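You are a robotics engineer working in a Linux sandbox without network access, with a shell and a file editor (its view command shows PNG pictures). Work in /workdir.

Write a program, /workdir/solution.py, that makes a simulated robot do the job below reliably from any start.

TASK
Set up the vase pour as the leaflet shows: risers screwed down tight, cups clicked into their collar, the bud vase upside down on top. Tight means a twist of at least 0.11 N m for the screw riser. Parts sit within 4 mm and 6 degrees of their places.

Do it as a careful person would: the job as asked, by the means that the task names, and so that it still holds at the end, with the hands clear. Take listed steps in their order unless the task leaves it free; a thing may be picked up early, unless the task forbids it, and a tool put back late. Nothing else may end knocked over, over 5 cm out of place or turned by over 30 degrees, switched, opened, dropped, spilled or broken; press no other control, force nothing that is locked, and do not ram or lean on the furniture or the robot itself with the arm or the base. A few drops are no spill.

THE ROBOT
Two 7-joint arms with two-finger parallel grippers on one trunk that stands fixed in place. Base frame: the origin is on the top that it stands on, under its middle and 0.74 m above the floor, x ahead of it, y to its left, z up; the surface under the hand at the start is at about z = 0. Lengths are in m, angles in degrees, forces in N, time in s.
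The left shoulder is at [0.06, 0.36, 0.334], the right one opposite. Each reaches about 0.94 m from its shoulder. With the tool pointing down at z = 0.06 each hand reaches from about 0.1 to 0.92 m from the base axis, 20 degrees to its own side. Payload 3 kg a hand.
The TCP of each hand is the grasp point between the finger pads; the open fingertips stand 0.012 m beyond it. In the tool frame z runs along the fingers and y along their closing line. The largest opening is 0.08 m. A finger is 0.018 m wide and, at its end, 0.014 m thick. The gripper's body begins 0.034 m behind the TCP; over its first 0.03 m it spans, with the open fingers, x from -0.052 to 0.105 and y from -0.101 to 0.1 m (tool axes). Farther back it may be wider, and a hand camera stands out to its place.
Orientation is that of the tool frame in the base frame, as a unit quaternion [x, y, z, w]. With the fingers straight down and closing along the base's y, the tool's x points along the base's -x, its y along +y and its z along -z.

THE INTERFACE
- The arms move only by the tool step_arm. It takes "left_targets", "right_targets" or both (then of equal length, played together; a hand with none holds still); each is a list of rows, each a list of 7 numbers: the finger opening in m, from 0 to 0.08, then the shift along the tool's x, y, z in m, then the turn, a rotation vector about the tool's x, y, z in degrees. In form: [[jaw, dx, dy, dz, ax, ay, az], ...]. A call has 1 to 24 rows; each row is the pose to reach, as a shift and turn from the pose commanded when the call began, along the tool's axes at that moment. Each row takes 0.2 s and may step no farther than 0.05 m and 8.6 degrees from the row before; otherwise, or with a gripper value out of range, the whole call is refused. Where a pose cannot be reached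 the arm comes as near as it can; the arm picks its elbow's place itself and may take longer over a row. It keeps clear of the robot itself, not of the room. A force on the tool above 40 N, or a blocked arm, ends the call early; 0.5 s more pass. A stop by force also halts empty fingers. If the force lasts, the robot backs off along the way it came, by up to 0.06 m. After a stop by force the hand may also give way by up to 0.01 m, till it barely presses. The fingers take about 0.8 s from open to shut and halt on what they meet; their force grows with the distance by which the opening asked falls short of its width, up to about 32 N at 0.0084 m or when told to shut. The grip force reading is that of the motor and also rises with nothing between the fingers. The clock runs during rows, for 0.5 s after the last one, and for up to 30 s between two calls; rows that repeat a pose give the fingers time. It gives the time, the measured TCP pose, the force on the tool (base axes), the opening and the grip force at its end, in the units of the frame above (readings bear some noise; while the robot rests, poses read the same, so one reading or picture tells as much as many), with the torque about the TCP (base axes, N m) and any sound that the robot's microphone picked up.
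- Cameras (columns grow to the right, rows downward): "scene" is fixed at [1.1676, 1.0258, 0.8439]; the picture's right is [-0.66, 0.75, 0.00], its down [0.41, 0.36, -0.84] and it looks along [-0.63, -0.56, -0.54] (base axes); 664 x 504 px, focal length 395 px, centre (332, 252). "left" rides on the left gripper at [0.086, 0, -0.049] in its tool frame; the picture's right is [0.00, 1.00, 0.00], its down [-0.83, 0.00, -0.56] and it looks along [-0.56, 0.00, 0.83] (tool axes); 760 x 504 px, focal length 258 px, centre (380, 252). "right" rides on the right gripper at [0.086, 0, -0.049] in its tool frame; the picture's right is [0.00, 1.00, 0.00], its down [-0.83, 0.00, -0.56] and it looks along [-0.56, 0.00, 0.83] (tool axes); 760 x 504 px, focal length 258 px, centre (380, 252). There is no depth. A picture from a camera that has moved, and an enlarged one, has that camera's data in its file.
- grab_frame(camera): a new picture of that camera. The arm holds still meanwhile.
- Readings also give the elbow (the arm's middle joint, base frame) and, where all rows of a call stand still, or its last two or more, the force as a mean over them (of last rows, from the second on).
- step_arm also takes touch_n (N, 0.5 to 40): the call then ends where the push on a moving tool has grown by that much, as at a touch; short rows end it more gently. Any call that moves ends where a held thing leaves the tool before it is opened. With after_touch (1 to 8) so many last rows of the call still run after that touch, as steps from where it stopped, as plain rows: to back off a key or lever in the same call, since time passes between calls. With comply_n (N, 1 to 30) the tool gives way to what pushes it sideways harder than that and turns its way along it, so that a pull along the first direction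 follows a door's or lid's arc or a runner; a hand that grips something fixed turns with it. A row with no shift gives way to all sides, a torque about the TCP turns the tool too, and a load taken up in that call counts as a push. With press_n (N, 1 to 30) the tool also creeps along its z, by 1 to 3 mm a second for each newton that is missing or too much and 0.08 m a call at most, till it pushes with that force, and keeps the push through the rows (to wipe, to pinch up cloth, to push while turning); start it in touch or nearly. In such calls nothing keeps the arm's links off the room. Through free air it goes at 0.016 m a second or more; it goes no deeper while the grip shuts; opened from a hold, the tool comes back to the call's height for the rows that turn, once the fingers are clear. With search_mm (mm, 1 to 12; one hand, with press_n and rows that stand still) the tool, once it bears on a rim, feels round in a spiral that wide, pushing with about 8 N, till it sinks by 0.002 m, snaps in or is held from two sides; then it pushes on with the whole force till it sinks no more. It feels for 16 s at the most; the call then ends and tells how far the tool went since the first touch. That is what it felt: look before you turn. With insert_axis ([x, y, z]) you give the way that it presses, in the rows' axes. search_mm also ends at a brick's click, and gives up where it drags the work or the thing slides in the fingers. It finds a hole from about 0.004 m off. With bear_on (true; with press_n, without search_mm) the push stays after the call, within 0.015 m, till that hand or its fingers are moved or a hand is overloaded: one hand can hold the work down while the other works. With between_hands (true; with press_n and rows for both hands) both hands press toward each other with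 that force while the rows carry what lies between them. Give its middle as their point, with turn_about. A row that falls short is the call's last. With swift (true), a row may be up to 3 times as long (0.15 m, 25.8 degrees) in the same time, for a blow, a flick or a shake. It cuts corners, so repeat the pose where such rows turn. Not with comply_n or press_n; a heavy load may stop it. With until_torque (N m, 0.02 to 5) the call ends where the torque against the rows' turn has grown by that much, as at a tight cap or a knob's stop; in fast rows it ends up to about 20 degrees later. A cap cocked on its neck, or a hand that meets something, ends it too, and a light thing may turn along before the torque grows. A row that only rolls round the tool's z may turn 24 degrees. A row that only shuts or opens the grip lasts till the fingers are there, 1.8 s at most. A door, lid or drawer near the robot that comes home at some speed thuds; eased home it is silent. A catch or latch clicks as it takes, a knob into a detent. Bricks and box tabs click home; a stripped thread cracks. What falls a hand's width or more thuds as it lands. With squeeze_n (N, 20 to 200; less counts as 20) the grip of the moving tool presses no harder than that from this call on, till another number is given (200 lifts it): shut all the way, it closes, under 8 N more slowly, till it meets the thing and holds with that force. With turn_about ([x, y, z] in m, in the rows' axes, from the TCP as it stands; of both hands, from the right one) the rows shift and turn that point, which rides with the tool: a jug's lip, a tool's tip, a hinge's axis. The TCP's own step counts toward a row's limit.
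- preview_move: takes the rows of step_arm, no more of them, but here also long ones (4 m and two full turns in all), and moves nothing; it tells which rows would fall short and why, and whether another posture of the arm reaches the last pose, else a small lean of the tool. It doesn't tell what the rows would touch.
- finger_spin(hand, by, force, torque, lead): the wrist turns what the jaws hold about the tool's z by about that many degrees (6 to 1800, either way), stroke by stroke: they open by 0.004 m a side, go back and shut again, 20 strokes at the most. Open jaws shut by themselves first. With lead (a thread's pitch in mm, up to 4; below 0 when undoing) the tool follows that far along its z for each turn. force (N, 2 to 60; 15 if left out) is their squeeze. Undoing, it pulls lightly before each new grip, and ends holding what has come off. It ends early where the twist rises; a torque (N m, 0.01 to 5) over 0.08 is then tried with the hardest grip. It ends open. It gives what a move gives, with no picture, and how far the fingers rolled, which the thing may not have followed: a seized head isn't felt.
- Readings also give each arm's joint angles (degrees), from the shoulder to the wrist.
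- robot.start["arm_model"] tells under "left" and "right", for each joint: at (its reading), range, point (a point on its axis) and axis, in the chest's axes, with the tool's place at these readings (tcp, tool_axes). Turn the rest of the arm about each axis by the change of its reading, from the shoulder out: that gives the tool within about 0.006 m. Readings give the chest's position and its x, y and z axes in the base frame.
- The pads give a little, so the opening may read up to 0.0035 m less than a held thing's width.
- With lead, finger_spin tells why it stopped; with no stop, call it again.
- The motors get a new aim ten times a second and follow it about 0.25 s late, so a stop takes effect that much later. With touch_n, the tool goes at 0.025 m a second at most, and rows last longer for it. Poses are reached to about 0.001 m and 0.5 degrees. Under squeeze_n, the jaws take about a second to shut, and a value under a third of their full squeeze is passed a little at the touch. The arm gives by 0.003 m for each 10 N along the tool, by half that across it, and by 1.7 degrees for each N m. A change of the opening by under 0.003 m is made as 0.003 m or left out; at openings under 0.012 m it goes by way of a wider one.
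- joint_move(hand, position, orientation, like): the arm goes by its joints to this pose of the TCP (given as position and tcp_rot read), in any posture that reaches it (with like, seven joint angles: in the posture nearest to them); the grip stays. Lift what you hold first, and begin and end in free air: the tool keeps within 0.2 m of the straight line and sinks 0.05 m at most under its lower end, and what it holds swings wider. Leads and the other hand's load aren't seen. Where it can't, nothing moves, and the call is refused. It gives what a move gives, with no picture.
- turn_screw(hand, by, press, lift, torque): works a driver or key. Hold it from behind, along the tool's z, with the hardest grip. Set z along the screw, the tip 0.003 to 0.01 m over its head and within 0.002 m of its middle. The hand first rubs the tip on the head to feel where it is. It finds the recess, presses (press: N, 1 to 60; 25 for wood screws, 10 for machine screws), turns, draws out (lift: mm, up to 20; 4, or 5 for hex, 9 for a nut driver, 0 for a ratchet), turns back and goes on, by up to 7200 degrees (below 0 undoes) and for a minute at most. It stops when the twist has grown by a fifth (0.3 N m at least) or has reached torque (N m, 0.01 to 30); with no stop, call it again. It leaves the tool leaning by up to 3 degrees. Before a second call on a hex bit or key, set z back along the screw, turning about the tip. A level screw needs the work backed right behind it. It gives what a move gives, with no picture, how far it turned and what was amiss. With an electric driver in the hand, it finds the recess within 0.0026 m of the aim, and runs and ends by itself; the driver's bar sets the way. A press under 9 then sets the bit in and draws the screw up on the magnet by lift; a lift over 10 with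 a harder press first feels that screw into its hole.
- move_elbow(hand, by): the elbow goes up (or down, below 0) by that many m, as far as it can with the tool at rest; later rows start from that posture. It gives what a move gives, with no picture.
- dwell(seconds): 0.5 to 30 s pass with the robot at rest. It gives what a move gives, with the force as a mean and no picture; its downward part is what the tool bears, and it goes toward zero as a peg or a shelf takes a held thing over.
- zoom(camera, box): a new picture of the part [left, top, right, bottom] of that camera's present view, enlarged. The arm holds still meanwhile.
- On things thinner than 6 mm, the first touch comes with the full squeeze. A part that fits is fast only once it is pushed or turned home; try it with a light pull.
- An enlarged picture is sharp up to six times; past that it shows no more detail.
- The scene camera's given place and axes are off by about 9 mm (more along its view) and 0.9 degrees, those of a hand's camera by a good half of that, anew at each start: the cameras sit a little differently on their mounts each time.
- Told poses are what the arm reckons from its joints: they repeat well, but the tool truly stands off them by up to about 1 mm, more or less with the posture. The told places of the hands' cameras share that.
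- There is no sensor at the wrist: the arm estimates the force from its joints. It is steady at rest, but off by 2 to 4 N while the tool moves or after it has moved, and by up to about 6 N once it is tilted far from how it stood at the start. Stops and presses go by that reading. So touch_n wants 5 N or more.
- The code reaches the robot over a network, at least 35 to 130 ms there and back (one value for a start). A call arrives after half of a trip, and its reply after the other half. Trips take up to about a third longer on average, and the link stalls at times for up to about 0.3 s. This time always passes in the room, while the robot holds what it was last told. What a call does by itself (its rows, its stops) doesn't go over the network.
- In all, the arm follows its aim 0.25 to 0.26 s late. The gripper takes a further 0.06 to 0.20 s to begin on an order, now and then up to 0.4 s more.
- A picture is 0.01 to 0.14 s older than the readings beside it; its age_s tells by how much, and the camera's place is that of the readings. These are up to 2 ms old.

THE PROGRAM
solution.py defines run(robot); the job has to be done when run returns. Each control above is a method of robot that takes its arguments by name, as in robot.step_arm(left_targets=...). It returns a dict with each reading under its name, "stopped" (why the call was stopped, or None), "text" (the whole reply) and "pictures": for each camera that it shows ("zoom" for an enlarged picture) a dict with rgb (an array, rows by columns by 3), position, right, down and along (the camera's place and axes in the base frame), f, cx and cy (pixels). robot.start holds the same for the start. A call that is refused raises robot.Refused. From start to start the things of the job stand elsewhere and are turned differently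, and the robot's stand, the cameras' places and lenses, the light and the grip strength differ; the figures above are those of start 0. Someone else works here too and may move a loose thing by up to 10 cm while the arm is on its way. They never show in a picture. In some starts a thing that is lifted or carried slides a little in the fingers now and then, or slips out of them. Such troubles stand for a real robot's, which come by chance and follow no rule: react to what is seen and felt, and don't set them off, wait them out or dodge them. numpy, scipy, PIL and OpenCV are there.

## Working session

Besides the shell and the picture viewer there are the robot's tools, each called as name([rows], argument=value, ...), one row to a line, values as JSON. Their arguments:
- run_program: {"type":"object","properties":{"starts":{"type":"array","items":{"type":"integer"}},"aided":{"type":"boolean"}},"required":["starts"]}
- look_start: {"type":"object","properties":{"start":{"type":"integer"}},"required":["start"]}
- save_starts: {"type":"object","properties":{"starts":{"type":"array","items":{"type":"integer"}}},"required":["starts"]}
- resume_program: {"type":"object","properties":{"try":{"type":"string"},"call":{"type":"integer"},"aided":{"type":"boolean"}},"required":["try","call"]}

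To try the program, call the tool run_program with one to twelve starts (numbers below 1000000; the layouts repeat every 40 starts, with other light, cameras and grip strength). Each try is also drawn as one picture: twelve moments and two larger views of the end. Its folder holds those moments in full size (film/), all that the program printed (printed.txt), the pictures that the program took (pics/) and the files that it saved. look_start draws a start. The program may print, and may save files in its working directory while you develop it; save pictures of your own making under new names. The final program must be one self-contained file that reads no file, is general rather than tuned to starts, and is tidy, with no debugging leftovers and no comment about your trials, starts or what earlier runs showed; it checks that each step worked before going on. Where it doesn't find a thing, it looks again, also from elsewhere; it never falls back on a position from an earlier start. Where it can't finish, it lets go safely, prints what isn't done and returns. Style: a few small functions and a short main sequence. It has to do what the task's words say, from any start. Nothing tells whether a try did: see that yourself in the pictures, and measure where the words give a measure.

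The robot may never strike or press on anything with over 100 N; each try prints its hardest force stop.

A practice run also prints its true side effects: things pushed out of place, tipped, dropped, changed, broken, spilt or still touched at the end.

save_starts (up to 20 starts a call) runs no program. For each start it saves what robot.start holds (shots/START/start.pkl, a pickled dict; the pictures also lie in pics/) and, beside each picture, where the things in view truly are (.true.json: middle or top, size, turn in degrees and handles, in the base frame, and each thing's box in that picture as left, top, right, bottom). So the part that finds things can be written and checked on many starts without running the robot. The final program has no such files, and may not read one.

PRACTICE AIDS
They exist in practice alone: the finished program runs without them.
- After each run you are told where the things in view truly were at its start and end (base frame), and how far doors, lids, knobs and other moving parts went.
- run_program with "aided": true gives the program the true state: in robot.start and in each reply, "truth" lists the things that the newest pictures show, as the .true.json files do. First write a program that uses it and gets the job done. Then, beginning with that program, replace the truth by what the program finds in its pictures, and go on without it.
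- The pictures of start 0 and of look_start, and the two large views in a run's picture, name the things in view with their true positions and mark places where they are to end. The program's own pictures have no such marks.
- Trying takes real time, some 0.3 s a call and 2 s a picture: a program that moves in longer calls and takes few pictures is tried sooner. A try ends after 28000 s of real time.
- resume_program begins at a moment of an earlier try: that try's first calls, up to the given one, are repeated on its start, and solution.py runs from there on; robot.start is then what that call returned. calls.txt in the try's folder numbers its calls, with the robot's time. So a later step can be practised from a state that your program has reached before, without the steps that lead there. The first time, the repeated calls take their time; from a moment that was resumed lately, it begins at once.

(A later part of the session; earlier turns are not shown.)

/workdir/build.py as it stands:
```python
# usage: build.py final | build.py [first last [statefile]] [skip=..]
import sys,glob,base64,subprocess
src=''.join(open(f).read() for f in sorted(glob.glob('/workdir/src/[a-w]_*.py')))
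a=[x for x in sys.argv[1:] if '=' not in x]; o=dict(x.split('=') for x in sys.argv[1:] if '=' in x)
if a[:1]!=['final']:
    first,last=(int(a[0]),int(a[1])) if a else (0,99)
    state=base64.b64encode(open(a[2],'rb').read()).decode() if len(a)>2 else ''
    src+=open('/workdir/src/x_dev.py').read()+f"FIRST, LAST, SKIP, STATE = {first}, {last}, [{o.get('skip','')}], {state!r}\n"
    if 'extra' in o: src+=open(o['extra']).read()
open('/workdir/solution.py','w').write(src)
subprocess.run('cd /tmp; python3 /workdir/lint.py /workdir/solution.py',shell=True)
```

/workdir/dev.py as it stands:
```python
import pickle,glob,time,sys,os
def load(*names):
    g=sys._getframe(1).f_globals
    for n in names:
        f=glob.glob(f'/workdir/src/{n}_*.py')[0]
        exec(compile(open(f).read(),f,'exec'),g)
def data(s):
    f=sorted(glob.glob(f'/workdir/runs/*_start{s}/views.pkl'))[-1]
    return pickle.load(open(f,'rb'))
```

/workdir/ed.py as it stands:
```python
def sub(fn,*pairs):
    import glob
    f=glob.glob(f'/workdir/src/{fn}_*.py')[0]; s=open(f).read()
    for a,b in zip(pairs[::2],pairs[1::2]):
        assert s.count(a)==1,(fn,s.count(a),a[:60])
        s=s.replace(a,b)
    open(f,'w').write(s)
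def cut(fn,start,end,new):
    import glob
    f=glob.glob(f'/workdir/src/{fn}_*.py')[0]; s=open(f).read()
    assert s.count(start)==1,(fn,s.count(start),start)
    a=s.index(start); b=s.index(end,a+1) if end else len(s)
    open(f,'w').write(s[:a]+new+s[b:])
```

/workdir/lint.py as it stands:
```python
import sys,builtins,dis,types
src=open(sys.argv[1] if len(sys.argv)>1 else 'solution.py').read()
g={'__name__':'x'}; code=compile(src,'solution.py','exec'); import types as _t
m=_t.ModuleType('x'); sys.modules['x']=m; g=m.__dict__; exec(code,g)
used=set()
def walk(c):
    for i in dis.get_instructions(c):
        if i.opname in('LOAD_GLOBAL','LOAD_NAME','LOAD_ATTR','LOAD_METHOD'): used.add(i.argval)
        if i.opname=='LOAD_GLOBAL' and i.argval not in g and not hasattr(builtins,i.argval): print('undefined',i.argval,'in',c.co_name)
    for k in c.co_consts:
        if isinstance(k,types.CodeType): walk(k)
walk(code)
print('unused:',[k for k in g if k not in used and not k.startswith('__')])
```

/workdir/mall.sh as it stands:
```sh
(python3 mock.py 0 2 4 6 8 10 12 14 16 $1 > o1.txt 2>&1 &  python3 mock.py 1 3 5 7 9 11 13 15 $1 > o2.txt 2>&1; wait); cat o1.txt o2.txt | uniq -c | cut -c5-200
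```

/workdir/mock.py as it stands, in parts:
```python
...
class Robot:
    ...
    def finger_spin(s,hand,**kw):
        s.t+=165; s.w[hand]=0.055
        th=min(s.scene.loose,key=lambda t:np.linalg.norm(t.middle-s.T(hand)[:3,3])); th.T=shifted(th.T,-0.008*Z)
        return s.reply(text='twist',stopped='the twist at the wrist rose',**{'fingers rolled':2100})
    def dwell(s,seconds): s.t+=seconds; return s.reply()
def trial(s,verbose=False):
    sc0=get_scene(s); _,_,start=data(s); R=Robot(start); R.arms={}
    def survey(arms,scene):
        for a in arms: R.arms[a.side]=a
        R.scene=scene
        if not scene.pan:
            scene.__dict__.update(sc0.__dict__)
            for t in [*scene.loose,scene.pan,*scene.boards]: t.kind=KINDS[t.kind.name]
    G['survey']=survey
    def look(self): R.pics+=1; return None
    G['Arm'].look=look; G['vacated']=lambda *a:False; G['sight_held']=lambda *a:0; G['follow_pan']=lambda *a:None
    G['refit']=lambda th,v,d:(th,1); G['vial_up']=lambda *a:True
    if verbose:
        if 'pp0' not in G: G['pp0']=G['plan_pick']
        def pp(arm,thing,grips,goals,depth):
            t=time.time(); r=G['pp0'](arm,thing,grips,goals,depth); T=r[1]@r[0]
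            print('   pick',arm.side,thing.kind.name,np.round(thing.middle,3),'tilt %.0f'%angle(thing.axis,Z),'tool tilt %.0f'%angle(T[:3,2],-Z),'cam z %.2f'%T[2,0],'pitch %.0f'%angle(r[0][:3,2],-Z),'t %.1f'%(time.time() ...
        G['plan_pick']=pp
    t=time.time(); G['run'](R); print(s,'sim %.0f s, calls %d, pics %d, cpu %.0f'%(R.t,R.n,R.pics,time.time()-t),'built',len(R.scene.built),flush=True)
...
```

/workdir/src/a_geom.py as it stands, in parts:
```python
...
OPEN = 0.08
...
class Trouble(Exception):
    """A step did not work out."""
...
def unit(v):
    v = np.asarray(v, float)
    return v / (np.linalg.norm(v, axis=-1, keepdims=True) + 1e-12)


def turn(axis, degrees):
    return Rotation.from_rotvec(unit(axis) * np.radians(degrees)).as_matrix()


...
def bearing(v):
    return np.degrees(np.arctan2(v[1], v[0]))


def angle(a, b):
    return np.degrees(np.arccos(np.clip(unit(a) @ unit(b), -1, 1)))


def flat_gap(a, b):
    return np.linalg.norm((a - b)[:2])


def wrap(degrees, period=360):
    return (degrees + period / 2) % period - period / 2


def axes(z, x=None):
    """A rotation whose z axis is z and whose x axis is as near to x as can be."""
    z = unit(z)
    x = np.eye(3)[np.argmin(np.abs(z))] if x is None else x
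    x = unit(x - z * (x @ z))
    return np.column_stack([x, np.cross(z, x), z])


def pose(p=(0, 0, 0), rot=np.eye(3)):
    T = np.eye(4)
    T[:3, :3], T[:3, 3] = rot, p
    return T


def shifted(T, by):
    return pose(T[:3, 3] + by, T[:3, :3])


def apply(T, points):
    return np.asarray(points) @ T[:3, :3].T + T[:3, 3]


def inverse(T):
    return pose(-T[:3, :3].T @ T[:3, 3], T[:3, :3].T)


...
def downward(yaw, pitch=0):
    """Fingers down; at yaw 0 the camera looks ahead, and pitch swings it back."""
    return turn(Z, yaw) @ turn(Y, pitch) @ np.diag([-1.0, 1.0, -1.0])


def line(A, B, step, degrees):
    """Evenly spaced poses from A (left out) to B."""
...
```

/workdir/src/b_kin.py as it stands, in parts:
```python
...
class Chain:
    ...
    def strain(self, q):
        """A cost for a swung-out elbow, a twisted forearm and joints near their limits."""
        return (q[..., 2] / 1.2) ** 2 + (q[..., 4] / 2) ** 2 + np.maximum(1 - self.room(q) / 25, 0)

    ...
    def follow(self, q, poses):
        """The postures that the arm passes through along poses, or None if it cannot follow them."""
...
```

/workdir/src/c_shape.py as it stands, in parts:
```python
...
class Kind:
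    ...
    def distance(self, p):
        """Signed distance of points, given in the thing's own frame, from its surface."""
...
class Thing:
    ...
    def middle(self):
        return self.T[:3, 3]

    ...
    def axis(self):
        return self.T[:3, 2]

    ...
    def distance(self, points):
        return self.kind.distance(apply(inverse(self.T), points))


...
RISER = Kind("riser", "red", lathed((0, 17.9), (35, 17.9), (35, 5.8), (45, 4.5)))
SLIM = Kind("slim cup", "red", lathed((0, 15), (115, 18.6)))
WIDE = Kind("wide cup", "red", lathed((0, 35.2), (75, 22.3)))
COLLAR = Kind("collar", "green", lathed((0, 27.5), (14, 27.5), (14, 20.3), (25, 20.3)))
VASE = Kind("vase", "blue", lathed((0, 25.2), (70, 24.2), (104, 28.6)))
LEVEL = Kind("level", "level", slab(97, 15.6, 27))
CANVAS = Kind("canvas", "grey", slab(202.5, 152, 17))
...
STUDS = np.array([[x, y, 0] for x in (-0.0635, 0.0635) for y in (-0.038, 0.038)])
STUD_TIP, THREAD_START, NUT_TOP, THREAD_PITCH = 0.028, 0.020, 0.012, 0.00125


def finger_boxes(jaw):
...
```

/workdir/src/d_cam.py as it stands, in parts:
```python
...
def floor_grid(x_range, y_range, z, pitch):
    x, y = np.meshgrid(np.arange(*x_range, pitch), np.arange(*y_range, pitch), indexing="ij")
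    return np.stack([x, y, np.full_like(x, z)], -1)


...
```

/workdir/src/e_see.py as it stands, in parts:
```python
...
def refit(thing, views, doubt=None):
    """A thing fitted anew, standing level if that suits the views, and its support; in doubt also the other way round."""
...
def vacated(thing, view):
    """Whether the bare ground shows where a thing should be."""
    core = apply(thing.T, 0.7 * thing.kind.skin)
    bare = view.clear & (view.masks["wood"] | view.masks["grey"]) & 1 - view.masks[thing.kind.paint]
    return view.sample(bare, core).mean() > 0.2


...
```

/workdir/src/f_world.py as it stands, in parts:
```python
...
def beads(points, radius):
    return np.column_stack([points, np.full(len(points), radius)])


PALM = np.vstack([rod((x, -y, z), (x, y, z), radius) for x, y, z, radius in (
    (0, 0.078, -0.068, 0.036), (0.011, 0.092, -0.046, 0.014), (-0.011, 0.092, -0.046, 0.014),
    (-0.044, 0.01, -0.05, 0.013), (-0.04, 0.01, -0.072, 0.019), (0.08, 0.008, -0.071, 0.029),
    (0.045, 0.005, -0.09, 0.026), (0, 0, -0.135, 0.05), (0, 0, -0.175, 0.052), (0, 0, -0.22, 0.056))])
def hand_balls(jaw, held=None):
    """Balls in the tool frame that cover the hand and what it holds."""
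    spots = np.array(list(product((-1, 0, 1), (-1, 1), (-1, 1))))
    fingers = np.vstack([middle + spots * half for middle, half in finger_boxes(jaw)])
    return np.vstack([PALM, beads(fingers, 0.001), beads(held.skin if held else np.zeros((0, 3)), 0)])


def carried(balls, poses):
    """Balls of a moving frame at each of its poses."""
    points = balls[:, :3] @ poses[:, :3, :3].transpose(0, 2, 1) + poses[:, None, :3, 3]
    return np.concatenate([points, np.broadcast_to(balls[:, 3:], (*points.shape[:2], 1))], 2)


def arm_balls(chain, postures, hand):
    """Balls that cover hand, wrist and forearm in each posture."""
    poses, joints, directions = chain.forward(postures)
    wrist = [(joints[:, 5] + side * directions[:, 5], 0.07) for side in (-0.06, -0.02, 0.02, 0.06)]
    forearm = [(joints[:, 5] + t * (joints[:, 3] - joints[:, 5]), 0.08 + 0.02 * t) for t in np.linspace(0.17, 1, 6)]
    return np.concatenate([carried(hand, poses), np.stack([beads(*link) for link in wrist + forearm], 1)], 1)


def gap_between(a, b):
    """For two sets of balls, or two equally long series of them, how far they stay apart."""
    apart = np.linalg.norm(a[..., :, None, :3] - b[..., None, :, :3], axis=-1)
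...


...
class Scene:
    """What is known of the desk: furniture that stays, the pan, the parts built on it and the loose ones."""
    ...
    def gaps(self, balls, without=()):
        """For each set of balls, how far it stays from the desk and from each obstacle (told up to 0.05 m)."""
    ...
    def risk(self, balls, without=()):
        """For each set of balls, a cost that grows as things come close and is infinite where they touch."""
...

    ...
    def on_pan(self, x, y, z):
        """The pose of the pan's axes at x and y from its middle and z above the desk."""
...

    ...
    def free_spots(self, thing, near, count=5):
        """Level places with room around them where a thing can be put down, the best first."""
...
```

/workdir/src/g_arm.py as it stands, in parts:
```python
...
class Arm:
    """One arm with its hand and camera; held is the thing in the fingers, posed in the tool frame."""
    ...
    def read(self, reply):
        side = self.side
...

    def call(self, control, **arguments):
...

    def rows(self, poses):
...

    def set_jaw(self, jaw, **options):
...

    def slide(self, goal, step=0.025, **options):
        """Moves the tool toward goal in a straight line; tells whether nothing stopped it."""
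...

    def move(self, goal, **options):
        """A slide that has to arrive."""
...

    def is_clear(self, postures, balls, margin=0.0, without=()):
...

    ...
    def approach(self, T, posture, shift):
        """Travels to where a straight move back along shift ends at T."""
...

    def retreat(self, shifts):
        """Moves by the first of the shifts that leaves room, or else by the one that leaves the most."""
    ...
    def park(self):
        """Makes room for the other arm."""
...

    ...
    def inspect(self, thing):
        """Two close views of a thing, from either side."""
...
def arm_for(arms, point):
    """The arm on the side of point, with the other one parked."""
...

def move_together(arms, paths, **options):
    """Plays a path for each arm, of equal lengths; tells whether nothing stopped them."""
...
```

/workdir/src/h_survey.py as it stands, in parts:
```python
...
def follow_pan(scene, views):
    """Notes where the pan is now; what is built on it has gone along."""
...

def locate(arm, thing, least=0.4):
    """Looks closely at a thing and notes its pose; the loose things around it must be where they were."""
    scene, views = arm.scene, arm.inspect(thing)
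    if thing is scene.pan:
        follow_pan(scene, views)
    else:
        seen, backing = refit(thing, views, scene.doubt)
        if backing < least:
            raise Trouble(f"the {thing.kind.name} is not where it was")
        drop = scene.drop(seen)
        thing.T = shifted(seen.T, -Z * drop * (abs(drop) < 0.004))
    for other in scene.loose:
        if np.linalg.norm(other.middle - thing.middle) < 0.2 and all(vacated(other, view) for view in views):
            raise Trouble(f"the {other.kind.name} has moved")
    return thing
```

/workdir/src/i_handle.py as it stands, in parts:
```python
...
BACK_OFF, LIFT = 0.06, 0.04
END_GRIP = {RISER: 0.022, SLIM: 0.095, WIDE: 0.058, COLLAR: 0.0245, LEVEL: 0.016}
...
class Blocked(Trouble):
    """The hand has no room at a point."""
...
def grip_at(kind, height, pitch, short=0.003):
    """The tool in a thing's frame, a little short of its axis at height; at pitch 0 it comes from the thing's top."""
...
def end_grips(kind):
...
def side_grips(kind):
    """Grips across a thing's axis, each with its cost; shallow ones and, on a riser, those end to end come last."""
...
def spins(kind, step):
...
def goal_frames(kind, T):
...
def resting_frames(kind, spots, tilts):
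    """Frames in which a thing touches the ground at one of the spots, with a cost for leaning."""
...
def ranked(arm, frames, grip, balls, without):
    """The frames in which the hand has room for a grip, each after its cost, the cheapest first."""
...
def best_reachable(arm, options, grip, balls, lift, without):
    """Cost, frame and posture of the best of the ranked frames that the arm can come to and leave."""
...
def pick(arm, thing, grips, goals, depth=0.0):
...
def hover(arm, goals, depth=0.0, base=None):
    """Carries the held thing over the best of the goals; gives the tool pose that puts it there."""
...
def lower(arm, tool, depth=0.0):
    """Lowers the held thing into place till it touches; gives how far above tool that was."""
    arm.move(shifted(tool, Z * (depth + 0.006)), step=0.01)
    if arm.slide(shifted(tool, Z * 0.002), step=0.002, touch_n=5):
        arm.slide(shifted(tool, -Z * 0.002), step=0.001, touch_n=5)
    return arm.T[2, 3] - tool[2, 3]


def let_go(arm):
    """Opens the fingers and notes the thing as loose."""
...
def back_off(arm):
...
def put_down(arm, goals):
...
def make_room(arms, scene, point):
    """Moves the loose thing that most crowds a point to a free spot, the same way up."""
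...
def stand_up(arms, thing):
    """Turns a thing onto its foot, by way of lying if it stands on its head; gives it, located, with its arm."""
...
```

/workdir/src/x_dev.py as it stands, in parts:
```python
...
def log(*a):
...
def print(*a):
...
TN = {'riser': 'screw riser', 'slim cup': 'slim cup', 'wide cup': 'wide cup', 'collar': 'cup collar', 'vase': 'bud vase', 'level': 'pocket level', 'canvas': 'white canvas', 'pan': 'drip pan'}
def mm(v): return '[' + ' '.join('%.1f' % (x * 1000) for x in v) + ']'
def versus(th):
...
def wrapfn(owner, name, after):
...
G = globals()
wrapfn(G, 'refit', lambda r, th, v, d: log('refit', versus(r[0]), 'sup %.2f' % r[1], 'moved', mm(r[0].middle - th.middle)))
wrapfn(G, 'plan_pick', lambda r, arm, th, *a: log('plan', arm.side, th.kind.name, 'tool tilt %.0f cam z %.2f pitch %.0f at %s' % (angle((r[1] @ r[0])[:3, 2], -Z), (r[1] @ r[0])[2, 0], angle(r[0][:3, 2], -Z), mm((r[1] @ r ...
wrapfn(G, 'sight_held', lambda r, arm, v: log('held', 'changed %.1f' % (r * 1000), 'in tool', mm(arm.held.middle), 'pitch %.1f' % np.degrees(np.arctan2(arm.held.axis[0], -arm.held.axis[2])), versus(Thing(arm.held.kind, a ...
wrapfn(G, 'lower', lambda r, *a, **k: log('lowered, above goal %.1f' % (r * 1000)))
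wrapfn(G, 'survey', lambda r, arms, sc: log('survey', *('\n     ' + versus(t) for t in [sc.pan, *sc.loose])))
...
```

```bash
cd /workdir && git init -q 2>/dev/null; mv src/j_job.py src/k_job.py && cat > src/j_canvas.py <<'E'


# ---------------------------------------------------------------- carrying the canvas between both hands

CORNER_JAW, CORNER_PLAY, CLAMP_FORCE = 0.04, 0.008, 10
CANVAS_BALLS = beads(floor_grid((-0.092, 0.093), (-0.069, 0.07), 0, 0.023).reshape(-1, 3), 0.0085)


def corner_grips(corner):
    """Tool poses in the canvas's frame with the fingers astride a corner, each with its cost."""
    outward = unit(corner)
    edge = CANVAS.half * (corner - Z) - outward * CORNER_JAW / 2
    return [(pose(edge + Z * up, downward(bearing(outward), lean)) @ pose((-0.009, 0, -finger), turn(Z, spin)),
             abs(lean - 15) / 30 + 400 * up)
            for up, finger in ((0, 0.005), (0.005, 0.012)) for lean in (5, 15, 25, 35) for spin in (0, 180)]


def carry_path(start, goal, height):
    """The canvas's poses on the way up, across and down."""
    stops = [start, *(shifted(T, Z * (height - T[2, 3])) for T in (start, goal)), goal]
    return np.array([T for a, b in zip(stops, stops[1:]) for T in line(a, b, 0.015, 4)])


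def corner_plans(arm, canvas, corner, path):
    """Cost, grip, first posture and body of each way in which an arm can hold a corner along a path."""
    balls, plans = hand_balls(CORNER_JAW), []
    for grip, cost in corner_grips(corner):
        clear = shifted(grip, unit(corner * CANVAS.half) * CORNER_PLAY)
        if arm.scene.risk(carried(balls, path[[0, -1]] @ clear), [canvas]).max() < np.inf:
            for posture in arm.chain.postures(canvas.T @ grip)[:4]:
                postures = arm.chain.follow(posture, path @ grip)
                if postures is not None and arm.is_clear(postures, balls, without=[canvas]):
                    plans.append((cost + arm.chain.strain(postures).max(), grip, posture, arm_balls(arm.chain, postures[::3], PALM[::3])))
    return plans


def plan_carry(arms, canvas, place):
    """The goal, the carrying height, and each arm's grip and posture that keep the arms farthest from trouble."""
    options = []
    for spin, (a, b), height in product(spins(CANVAS, 180), product((-1, 1), repeat=2), (0.1, 0.145)):
        corner, goal = a * X + b * Y, place @ spin
        path = carry_path(canvas.T, goal, height)
        if (canvas.T[:3, :3] @ corner)[1] < 0 and arms[0].scene.gaps(carried(CANVAS_BALLS, path[3:-3]), [canvas]).min() > 0.005:
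            for right, left in product(*(corner_plans(arm, canvas, side * corner, path) for arm, side in zip(arms, (1, -1)))):
                gap = gap_between(right[3], left[3]).min()
                if gap > 0.02:
                    options.append((right[0] + left[0] + 0.1 / gap + 5 * height, goal, height, (right[1:3], left[1:3])))
    if not options:
        raise Blocked("no room to carry the canvas", canvas.middle)
    return min(options, key=lambda option: option[0])[1:]


def span(arms):
    """The level direction from the right hand to the left one."""
    return unit((arms[1].T - arms[0].T)[:3, 3] * (X + Y))


def draw_together(arms, by, **options):
    """Moves each hand toward the other one."""
    paths = [line(arm.T, shifted(arm.T, side * by * span(arms)), 0.001, 7) for arm, side in zip(arms, (1, -1))]
    return move_together(arms, [path[-min(map(len, paths)):] for path in paths], **options)


def clamp_force(arms):
    reply = arms[0].call("dwell", seconds=0.5)
    return np.subtract(reply["left_force"], reply["right_force"]) @ span(arms) / 2


def held_canvas(arms, grips):
    """The canvas's pose as the two hands that clamp it give it."""
    corners = [apply(arm.T, apply(inverse(grip), grip[:3, 3])) for arm, grip in zip(arms, grips)]
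    frames = [arm.T @ inverse(grip) for arm, grip in zip(arms, grips)]
    have, want = corners[1] - corners[0], frames[0][:3, :3] @ (grips[1] - grips[0])[:3, 3]
    return pose((frames[0] + frames[1])[:3, 3] / 2, turn(Z, bearing(have) - bearing(want)) @ frames[0][:3, :3])


def clamp(arms, canvas, holds):
    """Brings the fingers astride two opposite corners and presses them toward each other."""
    for arm in arms:
        arm.park()
    for arm, (grip, posture) in zip(arms[::-1], holds[::-1]):
        tool = canvas.T @ grip
        arm.set_jaw(CORNER_JAW)
        arm.approach(tool, posture, BACK_OFF * Z + CORNER_PLAY * unit((tool[:3, 3] - canvas.middle) * (X + Y)))
        if vacated(canvas, arm.look()):
            raise Trouble("the canvas has moved")
    for arm in arms:
        arm.move(shifted(arm.T, -BACK_OFF * Z), touch_n=8)
    slack = clamp_force(arms)
    draw_together(arms, CORNER_PLAY - 0.002)
    for _ in range(8):
        if clamp_force(arms) - slack > CLAMP_FORCE:
            return
        draw_together(arms, 0.001)
    raise Trouble("the hands did not meet the canvas")


def carry(arms, grips, poses, **options):
    """Takes the clamped canvas through poses; tells whether nothing stopped it."""
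    now = inverse(held_canvas(arms, grips))
    return move_together(arms, [[T @ now @ arm.T for T in poses] for arm in arms], **options)


def unclamp(arms):
    draw_together(arms, -CORNER_PLAY - 0.002)
    for arm in arms:
        arm.retreat([BACK_OFF * Z, -BACK_OFF * arm.T[:3, 2]])


def lay_canvas(arms, canvas, place):
    """Carries the canvas to its place and lets it down there."""
    goal, height, holds = plan_carry(arms, canvas, place)
    grips = [grip for grip, _ in holds]
    clamp(arms, canvas, holds)
    try:
        above = shifted(goal, Z * 0.016)
        if not carry(arms, grips, carry_path(held_canvas(arms, grips), above, height)):
            raise Trouble("the canvas was held up on its way")
        clamp_force(arms)
        carry(arms, grips, [above] * 2)
    finally:
        now = held_canvas(arms, grips)
        carry(arms, grips, line(now, shifted(now, Z * (goal[2, 3] - 0.002 - now[2, 3])), 0.001, 7), touch_n=5)
        canvas.T = held_canvas(arms, grips)
        unclamp(arms)
E
cat > src/k_job.py <<'E'


# ---------------------------------------------------------------- the steps of the leaflet

CANVAS_TOP, LEVEL_OFFSET = 0.064, -0.08
SEAT_DEPTH = {RISER: STUD_TIP - THREAD_START, COLLAR: 0.011, SLIM: 0.011, VASE: 0.098}


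def loose(scene, kind):
    things = [thing for thing in scene.loose if thing.kind is kind]
    if not things:
        raise Trouble(f"no {kind.name} is in sight")
    return things


def accept(scene, thing):
    scene.loose.remove(thing)
    scene.built.append(thing)


def place_of(scene, kind):
    """Where the next part belongs."""
    if kind is RISER:
        return scene.on_pan(*STUDS[len(scene.built), :2], THREAD_START + kind.height / 2)
    if kind is CANVAS:
        return scene.on_pan(0, 0, CANVAS_TOP - kind.height / 2)
    if kind in (LEVEL, WIDE):
        play = (scene.built[len(STUDS)].middle - scene.pan.middle) * (X + Y)
        place = scene.on_pan(LEVEL_OFFSET * (kind is LEVEL), 0, CANVAS_TOP + kind.height / 2)
        return shifted(place, play / 2) @ pose(rot=turn(Z, 90))
    base = scene.built[-1]
    return pose(base.middle + Z * ((base.kind.height + kind.height) / 2 - SEAT_DEPTH[kind]), axes(-Z if kind is VASE else Z))


def sits_at(thing, place, gap, degrees=3, rise=0.005):
    askew = max(angle(thing.axis, place[:3, 2]), 0 if thing.kind.round else abs(wrap(angle(thing.T[:3, 0], place[:3, 0]), 180)))
    return flat_gap(thing.middle, place[:3, 3]) < gap and abs(thing.middle[2] - place[2, 3]) < rise and askew < degrees


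def elbow_room(scene, thing):
    return min(other.distance(thing.skin).min() for other in [*scene.loose, *scene.fixed, scene.pan] if other is not thing)


def bring(arm, thing, place, grips, base=None):
    """Takes a thing to its place, feeling for the seat if it has one, and lets go."""
    goals, depth = goal_frames(thing.kind, place), SEAT_DEPTH.get(thing.kind, 0)
    pick(arm, thing, grips, goals, depth)
    tool = hover(arm, goals, depth, base)
    if lower(arm, tool, depth) > 0.6 * depth > 0:
        arm.call("step_arm", **arm.rows([arm.T] * 3), press_n=8, search_mm=4, insert_axis=(-arm.T[2, :3]).tolist())
        if lower(arm, shifted(arm.T, Z * (tool - arm.T)[2, 3]), None) > 0.6 * depth:
            raise Trouble(f"the {thing.kind.name} did not slip into its seat")
    thing = let_go(arm)
    back_off(arm)
    return thing


def come_over(arm, thing, height, jaw):
    """Brings the fingers, pointing down, over a standing thing; gives the tool pose at height above its foot."""
    grip = grip_at(thing.kind, height, 0, 0)
    frames, balls = goal_frames(thing.kind, pose(thing.middle)), hand_balls(jaw)
    _, frame, posture = best_reachable(arm, ranked(arm, frames, grip, balls, [thing]), grip, balls, LIFT, [thing])
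    if frame is None:
        raise Blocked(f"no room over the {thing.kind.name}", thing.middle)
    arm.set_jaw(jaw)
    arm.approach(frame @ grip, posture, Z * 0.03)
    return frame @ grip


def touch_top(arm, thing, top):
    """Sets the fingertips on the face of a thing that is top above its foot; gives that face's height."""
    tool = come_over(arm, thing, top + FINGERTIP, 0.023)
    arm.move(shifted(tool, Z * 0.014))
    if arm.slide(shifted(tool, -Z * 0.012), step=0.002, touch_n=5):
        raise Trouble(f"the fingertips did not meet the {thing.kind.name}")
    return arm.T[2, 3] - FINGERTIP


def screw_down(arm, riser):
    """Turns a riser that sits on its stud till the twist rises, and feels that it is down on the nut."""
    arm.move(come_over(arm, riser, END_GRIP[RISER] + 0.003, 0.052), touch_n=8)
    for _ in range(4):
        reply = arm.call("finger_spin", hand=arm.side, by=1200, torque=TIGHT, lead=THREAD_PITCH * 1000)
        if "twist" in (reply["stopped"] or ""):
            break
    arm.jaw = arm.width
    back_off(arm)
    riser.T = pose(riser.middle * (X + Y) + Z * (NUT_TOP + RISER.height / 2))
    foot = touch_top(arm, riser, RISER_BODY) - RISER_BODY
    back_off(arm)
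    if "twist" not in (reply["stopped"] or "") or abs(foot - NUT_TOP) > 0.002:
        raise Trouble("the riser is not tight on its nut")


def fit_riser(arms, scene, kind):
    there = [riser for riser in loose(scene, kind) if sits_at(riser, place_of(scene, kind), 0.006, 15, 0.015)]
    if there:
        arm, riser = arm_for(arms, there[0].middle), there[0]
    else:
        arm, riser = stand_up(arms, max(loose(scene, kind), key=lambda r: elbow_room(scene, r) + 0.1 * (r.axis[2] > 0.9)))
        locate_pan(arm)
        riser = bring(arm, riser, place_of(scene, kind), end_grips(kind))
    screw_down(arm, riser)
    accept(scene, riser)


def fit_canvas(arms, scene, kind):
    canvas = loose(scene, kind)[0]
    for _ in range(3):
        locate_pan(arm_for(arms, scene.pan.middle))
        measure(arm_for(arms, canvas.middle), canvas)
        if sits_at(canvas, place_of(scene, kind), 0.0035, 2, 0.003):
            return accept(scene, canvas)
        lay_canvas(arms, canvas, place_of(scene, kind))
    raise Trouble("the canvas does not lie flat on the risers")


def stand_on_canvas(arms, scene, kind):
    arm, thing = stand_up(arms, loose(scene, kind)[0])
    for _ in range(3):
        if sits_at(thing, place_of(scene, kind), 0.002):
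            return accept(scene, thing)
        thing = bring(arm, thing, place_of(scene, kind), end_grips(kind))
        measure(arm, thing)
    raise Trouble(f"the {kind.name} does not stay in its place")


def press_home(arm, thing):
    """Pushes on a thing's top, harder and harder, till it clicks."""
    top = touch_top(arm, thing, thing.kind.height)
    for _ in range(9):
        reply = arm.call("step_arm", **arm.rows([shifted(arm.T, -Z * 0.0015)] * 3))
        if reply["stopped"] or "click" in reply["text"]:
            break
    arm.slide(shifted(arm.T, Z * 0.02), step=0.005)
    back_off(arm)


def click_on(arms, scene, kind):
    thing, base = loose(scene, kind)[0], scene.built[-1]
    arm = arm_for(arms, thing.middle)
    if not sits_at(thing, place_of(scene, kind), 0.005, 10, 0.008):
        arm, thing = stand_up(arms, thing)
        measure(arm, base)
        thing = bring(arm, thing, place_of(scene, kind), end_grips(kind), base)
    press_home(arm, thing)
    measure(arm, thing)
    accept(scene, thing)


def cap_with_vase(arms, scene, kind):
    vase, base = loose(scene, kind)[0], scene.built[-1]
    arm = arm_for(arms, vase.middle)
    measure(arm, base)
    vase = bring(arm, locate(arm, vase), place_of(scene, kind), side_grips(kind), base)
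    measure(arm, vase)
    accept(scene, vase)


STEPS = [*[(RISER, fit_riser)] * len(STUDS), (CANVAS, fit_canvas), (LEVEL, stand_on_canvas), (WIDE, stand_on_canvas),
         (COLLAR, click_on), (SLIM, click_on), (VASE, cap_with_vase)]


def recover(arms, scene):
    """Puts down what is held, frees the hands and looks over the desk anew."""
    for arm in arms:
        if arm.held:
            arm.move(shifted(arm.T, LIFT * Z))
            spots = scene.free_spots(arm.held, arm.T[:3, 3])
            put_down(arm, resting_frames(arm.held.kind, spots, (0, 90, -90)))
        elif arm.T[2, 3] < 0.08:
            arm.set_jaw(max(arm.jaw, min(OPEN, arm.width + 0.015)))
            back_off(arm)
    survey(arms, scene)


def attempt(step, arms, scene, *arguments):
    """Does a step; after trouble it sorts things out and tries again."""
    trouble = None
    for _ in range(10):
        try:
            if isinstance(trouble, Blocked) and not any(arm.held for arm in arms):
                make_room(arms, scene, trouble.point)
            elif trouble:
                recover(arms, scene)
            return step(arms, scene, *arguments)
        except Trouble as latest:
            trouble = latest
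            print("Trying again:", trouble)
    raise trouble


def run(robot):
    scene = Scene()
    arms = [Arm(robot, side, scene) for side in ("right", "left")]
    arms[0].other, arms[1].other = arms[::-1]
    try:
        attempt(survey, arms, scene)
        for kind, step in STEPS:
            attempt(step, arms, scene, kind)
    except Trouble as trouble:
        print(f"Not done ({trouble}):", ", ".join(kind.name for kind, _ in STEPS[len(scene.built):]))
    for arm in arms:
        with suppress(Trouble):
            arm.park()
E
python3 - <<'E'
from ed import *
sub('c','STUD_TIP, THREAD_START, NUT_TOP, THREAD_PITCH = 0.028, 0.020, 0.012, 0.00125\n','STUD_TIP, THREAD_START, NUT_TOP, THREAD_PITCH = 0.028, 0.020, 0.012, 0.00125\nRISER_BODY, FINGERTIP, TIGHT = 0.035, 0.012, 0.25\n')
cut('h','def locate(',None,'''def look_closely(arm, thing):
    """Close views of a thing; the loose things around it must be where they were."""
    views = arm.inspect(thing)
    for other in arm.scene.loose:
        if np.linalg.norm(other.middle - thing.middle) < 0.2 and all(vacated(other, view) for view in views):
            raise Trouble(f"the {other.kind.name} has moved")
    return views


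def locate_pan(arm):
    follow_pan(arm.scene, look_closely(arm, arm.scene.pan))


def measure(arm, thing, doubt=None):
    """Looks closely at a thing and notes its pose."""
    seen, backing = refit(thing, look_closely(arm, thing), doubt)
    if backing < 0.4:
        raise Trouble(f"the {thing.kind.name} is not where it was")
    thing.T = seen.T


def locate(arm, thing):
    """Measures a thing that lies about, which may be either way round and must touch the ground."""
    measure(arm, thing, arm.scene.doubt)
    drop = arm.scene.drop(thing)
    thing.T = shifted(thing.T, -Z * drop * (abs(drop) < 0.004))
    return thing
''')
sub('i','''    arm.move(shifted(tool, Z * (depth + 0.006)), step=0.01)
    if arm.slide(''','''    if depth is not None:
        arm.move(shifted(tool, Z * (depth + 0.006)), step=0.01)
    if arm.slide(''')
s=open('src/x_dev.py').read()
a=s.index("wrapfn(G, 'sight_held'"); b=s.index("wrapfn(G, 'lower'")
s=s[:a]+'''def dump(tag, **k):
    pickle.dump(k, open('%s_%03d.pkl' % (tag, DEV['n']), 'wb'))
def raw(v): return dict(rgb=cv2.imencode('.png', v.rgb)[1], told=v.told, f=v.f, middle=v.middle, jaw=v.jaw, fix=v.fix, gain=v.gain)
_sight = sight_held
def sight_held(arm, view):
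    th = Thing(arm.held.kind, arm.T @ arm.held.T)
    T = [t for t in DEV['truth'] if t['name'] == TN.get(th.kind.name)]
    t = min(T, key=lambda t: np.linalg.norm(t['centre'] - th.middle)) if T else None
    dump('held', view=raw(view), tool=arm.T, held=arm.held.T, kind=th.kind.name, truth=t)
    if t: log('held', versus(th), 'truth-expected in tool', mm(arm.T[:3, :3].T @ (t['centre'] - th.middle)))
    if REAL_SIGHT:
        r = _sight(arm, view); log('held seen: changed %.1f' % (r * 1000), versus(Thing(th.kind, arm.T @ arm.held.T))); return r
    if t and np.linalg.norm(t['centre'] - th.middle) > 0.004:
        arm.held = Thing(th.kind, inverse(arm.T) @ pose(t['centre'], th.T[:3, :3])); return 1
    return 0
REAL_SIGHT = False
wrapfn(G, 'follow_pan', lambda r, sc, v: log('pan', versus(sc.pan)))
wrapfn(G, 'touch_top', lambda r, *a: log('top at %.1f' % (r * 1000)))
wrapfn(G, 'clamp_force', lambda r, *a: log('clamp %.1f' % r))
wrapfn(G, 'plan_carry', lambda r, arms, c, p: log('carry', r[1], 'turn %.0f' % wrap(bearing(r[0][:3, 0]) - bearing(c.T[:3, 0])), [(mm((c.T @ g)[:3, 3]), round(angle(g[:3, 2], -Z)), round(g[2, 0], 2)) for g, _ in r[2]]))
wrapfn(G, 'lay_canvas', lambda r, arms, c, p: log('laid', versus(c), 'place', mm(p[:3, 3])))
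'''+s[b:]
s=s.replace("lambda r, th, v, d: log('refit'","lambda r, th, v, d=None: log('refit'")
open('src/x_dev.py','w').write(s)
m=open('mock.py').read()
m=m.replace("G['refit']=lambda th,v,d:(th,1)","G['refit']=lambda th,v,d=None:(th,1); G['touch_top0']=G.get('touch_top0',G['touch_top']); G['touch_top']=lambda arm,th,top:(arm.move(come_over(arm,th,top+FINGERTIP,0.023)),arm.T[2,3]-FINGERTIP)[1]; G['clamp_force']=lambda arms:-np.linalg.norm((arms[0].T-arms[1].T)[:3,3])*700")
m=m.replace("th.T=shifted(th.T,-0.008*Z)","pass")
m=m.replace("stopped='the twist at the wrist rose'","stopped='the twist at the wrist rose'")
open('mock.py','w').write(m)
E
python3 build.py 0 99; python3 mock.py 0 14 -v 2>&1 | uniq -c | cut -c1-200
```

```text
unused: []
      1    pick right riser [ 0.679 -0.376  0.027] tilt 90 tool tilt 15 cam z -0.26 pitch 75 t 0.8
      1    pick right riser [ 0.36  -0.265  0.022] tilt 0 tool tilt 0 cam z -0.00 pitch 0 t 0.5
      1    pick right riser [ 0.571 -0.393  0.027] tilt 90 tool tilt 37 cam z -0.61 pitch 53 t 1.3
      1    pick right riser [ 0.6   -0.43   0.022] tilt 0 tool tilt 0 cam z -0.00 pitch 0 t 0.1
      1    pick right riser [ 0.592 -0.274  0.028] tilt 86 tool tilt 11 cam z -0.19 pitch 75 t 1.0
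      1    pick right riser [ 0.36  -0.265  0.022] tilt 0 tool tilt 0 cam z -0.00 pitch 0 t 0.5
      1    pick right riser [ 0.663 -0.276  0.028] tilt 87 tool tilt 42 cam z 0.67 pitch 45 t 1.3
      1    pick right riser [ 0.645 -0.34   0.031] tilt 0 tool tilt 0 cam z -0.00 pitch 0 t 0.1
      1    pick right level [ 0.6   -0.213  0.022] tilt 0 tool tilt 0 cam z 0.00 pitch 0 t 0.0
      1    pick left wide cup [0.393 0.334 0.046] tilt 0 tool tilt 0 cam z -0.00 pitch 0 t 0.3
      1    pick right collar [ 0.472 -0.363  0.021] tilt 0 tool tilt 0 cam z -0.00 pitch 0 t 0.1
      1    pick right slim cup [ 0.512 -0.24   0.026] tilt 88 tool tilt 28 cam z 0.48 pitch 60 t 2.8
      1    pick right slim cup [ 0.57  -0.265  0.066] tilt 0 tool tilt 0 cam z -0.00 pitch 0 t 0.1
      1    pick left vase [0.376 0.511 0.027] tilt 87 tool tilt 18 cam z 0.31 pitch 105 t 4.1
      1 0 sim 1254 s, calls 365, pics 90, cpu 42 built 10
      1    pick right riser [ 0.533 -0.313  0.027] tilt 91 tool tilt 24 cam z -0.41 pitch 67 t 1.3
      1    pick right riser [ 0.57  -0.25   0.031] tilt 0 tool tilt 0 cam z -0.00 pitch 0 t 0.1
      1    pick right riser [ 0.628 -0.439  0.027] tilt 86 tool tilt 43 cam z 0.64 pitch 45 t 1.6
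      1    pick right riser [ 0.69  -0.34   0.031] tilt 0 tool tilt 0 cam z -0.00 pitch 0 t 0.1
      1    pick right riser [ 0.63  -0.298  0.028] tilt 86 tool tilt 41 cam z 0.66 pitch 45 t 0.6
      1    pick right riser [ 0.675 -0.295  0.031] tilt 0 tool tilt 0 cam z -0.00 pitch 0 t 0.1
      1    pick right riser [ 0.624 -0.368  0.028] tilt 86 tool tilt 49 cam z 0.75 pitch 38 t 1.8
      1    pick right riser [ 0.675 -0.37   0.031] tilt 0 tool tilt 0 cam z -0.00 pitch 0 t 0.1
      1    pick right level [ 0.698 -0.223  0.022] tilt 0 tool tilt 0 cam z 0.00 pitch 0 t 0.1
      1    pick left wide cup [0.447 0.194 0.046] tilt 0 tool tilt 0 cam z -0.00 pitch 0 t 0.1
      1    pick right collar [ 0.49  -0.414  0.021] tilt 0 tool tilt 0 cam z -0.00 pitch 0 t 0.1
      1    pick right slim cup [ 0.497 -0.221  0.026] tilt 88 tool tilt 28 cam z 0.48 pitch 60 t 0.8
      1    pick right slim cup [ 0.57  -0.295  0.066] tilt 0 tool tilt 0 cam z -0.00 pitch 0 t 0.1
      1    pick left vase [0.477 0.354 0.061] tilt 0 tool tilt 90 cam z 1.00 pitch 90 t 1.2
      1 14 sim 1242 s, calls 364, pics 90, cpu 29 built 10
```

```bash
cd /workdir && python3 - <<'E'
m=open('mock.py').read()
m=m.replace("    if verbose:\n","""    if 'pc0' not in G: G['pc0']=G['plan_carry']
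    def pc(arms,c,p):
        t=time.time(); r=G['pc0'](arms,c,p); print('   carry',r[1],'turn %.0f'%wrap(bearing(r[0][:3,0])-bearing(c.T[:3,0])),[(np.round((c.T@g)[:2,3],2).tolist(),round(angle(g[:3,2],-Z)),'out' if g[2,0]<0 else 'in') for g,_ in r[2]],'t %.0f'%(time.time()-t)); return r
    G['plan_carry']=pc
    if verbose:
""")
open('mock.py','w').write(m)
E
time bash mall.sh
```

```text
  1    carry 0.1 turn 118 [([0.51, 0.21], 15, 'out'), ([0.65, 0.4], 15, 'out')] t 19
  1 0 sim 1254 s, calls 365, pics 90, cpu 42 built 10
  1    carry 0.1 turn 95 [([0.56, 0.26], 15, 'out'), ([0.7, 0.44], 15, 'out')] t 18
  1 2 sim 1197 s, calls 333, pics 82, cpu 31 built 10
  1 Trying again: no room to handle the riser
  1 Trying again: no room to carry the canvas
  1    carry 0.1 turn 1 [([0.57, 0.29], 15, 'out'), ([0.7, 0.48], 15, 'out')] t 23
  2 Trying again: no room to handle the vase
  1 Trying again: nothing can be moved out of the way
  1 Trying again: no room to handle the vase
  1 Trying again: nothing can be moved out of the way
  1 Trying again: no room to handle the vase
  1 Trying again: nothing can be moved out of the way
  1 Trying again: no room to handle the vase
  1 Trying again: nothing can be moved out of the way
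  1 Trying again: no room to handle the vase
  1 Not done (no room to handle the vase): vase
  1 4 sim 1373 s, calls 438, pics 124, cpu 72 built 9
  1 Trying again: no room to handle the riser
  1    carry 0.1 turn 74 [([0.6, 0.16], 5, 'out'), ([0.7, 0.37], 15, 'out')] t 16
  1 Trying again: no room to handle the level
  1 6 sim 1296 s, calls 396, pics 104, cpu 44 built 10
  1    carry 0.1 turn 104 [([0.57, 0.24], 5, 'out'), ([0.73, 0.4], 15, 'out')] t 16
  1 8 sim 1230 s, calls 358, pics 90, cpu 32 built 10
  1    carry 0.1 turn 75 [([0.52, 0.22], 5, 'out'), ([0.65, 0.41], 15, 'out')] t 13
  1 10 sim 1261 s, calls 371, pics 90, cpu 33 built 10
  1    carry 0.1 turn -6 [([0.53, 0.22], 5, 'out'), ([0.66, 0.41], 15, 'in')] t 17
  1 12 sim 1222 s, calls 349, pics 86, cpu 33 built 10
  1    carry 0.1 turn 90 [([0.57, 0.16], 15, 'out'), ([0.7, 0.35], 15, 'out')] t 12
  1 14 sim 1242 s, calls 364, pics 90, cpu 30 built 10
  3 Trying again: no room to handle the riser
  1    carry 0.1 turn 77 [([0.59, 0.13], 15, 'out'), ([0.71, 0.33], 15, 'out')] t 19
  1 16 sim 1310 s, calls 404, pics 104, cpu 40 built 10
  1    carry 0.1 turn 105 [([0.42, 0.25], 5, 'out'), ([0.57, 0.44], 15, 'out')] t 12
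  1 1 sim 1178 s, calls 322, pics 82, cpu 27 built 10
  1 Trying again: no room to handle the riser
  1    carry 0.1 turn 1 [([0.56, 0.26], 5, 'out'), ([0.7, 0.45], 15, 'in')] t 22
  1 3 sim 1275 s, calls 386, pics 96, cpu 49 built 10
  1    carry 0.1 turn 74 [([0.52, 0.21], 15, 'out'), ([0.65, 0.41], 15, 'out')] t 16
  1 5 sim 1260 s, calls 373, pics 90, cpu 40 built 10
  1 Trying again: no room to carry the canvas
  1 Trying again: nothing can be moved out of the way
  1 Trying again: no room to carry the canvas
  1 Trying again: nothing can be moved out of the way
  1 Trying again: no room to carry the canvas
  1 Trying again: nothing can be moved out of the way
  1 Trying again: no room to carry the canvas
  1 Trying again: nothing can be moved out of the way
  1 Trying again: no room to carry the canvas
  1 Trying again: nothing can be moved out of the way
  1 Not done (nothing can be moved out of the way): canvas, level, wide cup, collar, slim cup, vase
  1 7 sim 1032 s, calls 224, pics 70, cpu 71 built 4
  1 Trying again: no room to handle the riser
  1 Trying again: no room to carry the canvas
  1    carry 0.1 turn 83 [([0.57, 0.26], 15, 'out'), ([0.7, 0.45], 15, 'out')] t 20
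  1 9 sim 1290 s, calls 395, pics 100, cpu 56 built 10
  1 Trying again: no room to handle the riser
  1    carry 0.1 turn -0 [([0.48, 0.16], 5, 'out'), ([0.62, 0.35], 15, 'out')] t 13
  1 11 sim 1257 s, calls 376, pics 96, cpu 32 built 10
  1    carry 0.1 turn 102 [([0.51, 0.21], 5, 'out'), ([0.65, 0.39], 15, 'out')] t 18
  1 13 sim 1252 s, calls 370, pics 90, cpu 37 built 10
  3 Trying again: no room to handle the riser
  1    carry 0.1 turn 2 [([0.58, 0.15], 15, 'out'), ([0.72, 0.33], 15, 'out')] t 15
  1 15 sim 1296 s, calls 400, pics 104, cpu 35 built 10
real	5m59.505s
user	11m40.181s
sys	0m1.600s
```

```bash
cd /workdir && python3 - <<'E'
from ed import *
sub('k','for _ in range(10):\n        try:','for _ in range(TRIES):\n        try:','CANVAS_TOP, LEVEL_OFFSET = 0.064, -0.08','CANVAS_TOP, LEVEL_OFFSET, TRIES = 0.064, -0.08, 10')
open('few.py','w').write('TRIES = 3\n')
E
python3 build.py 0 99 extra=few.py
```

```text
unused: []
```

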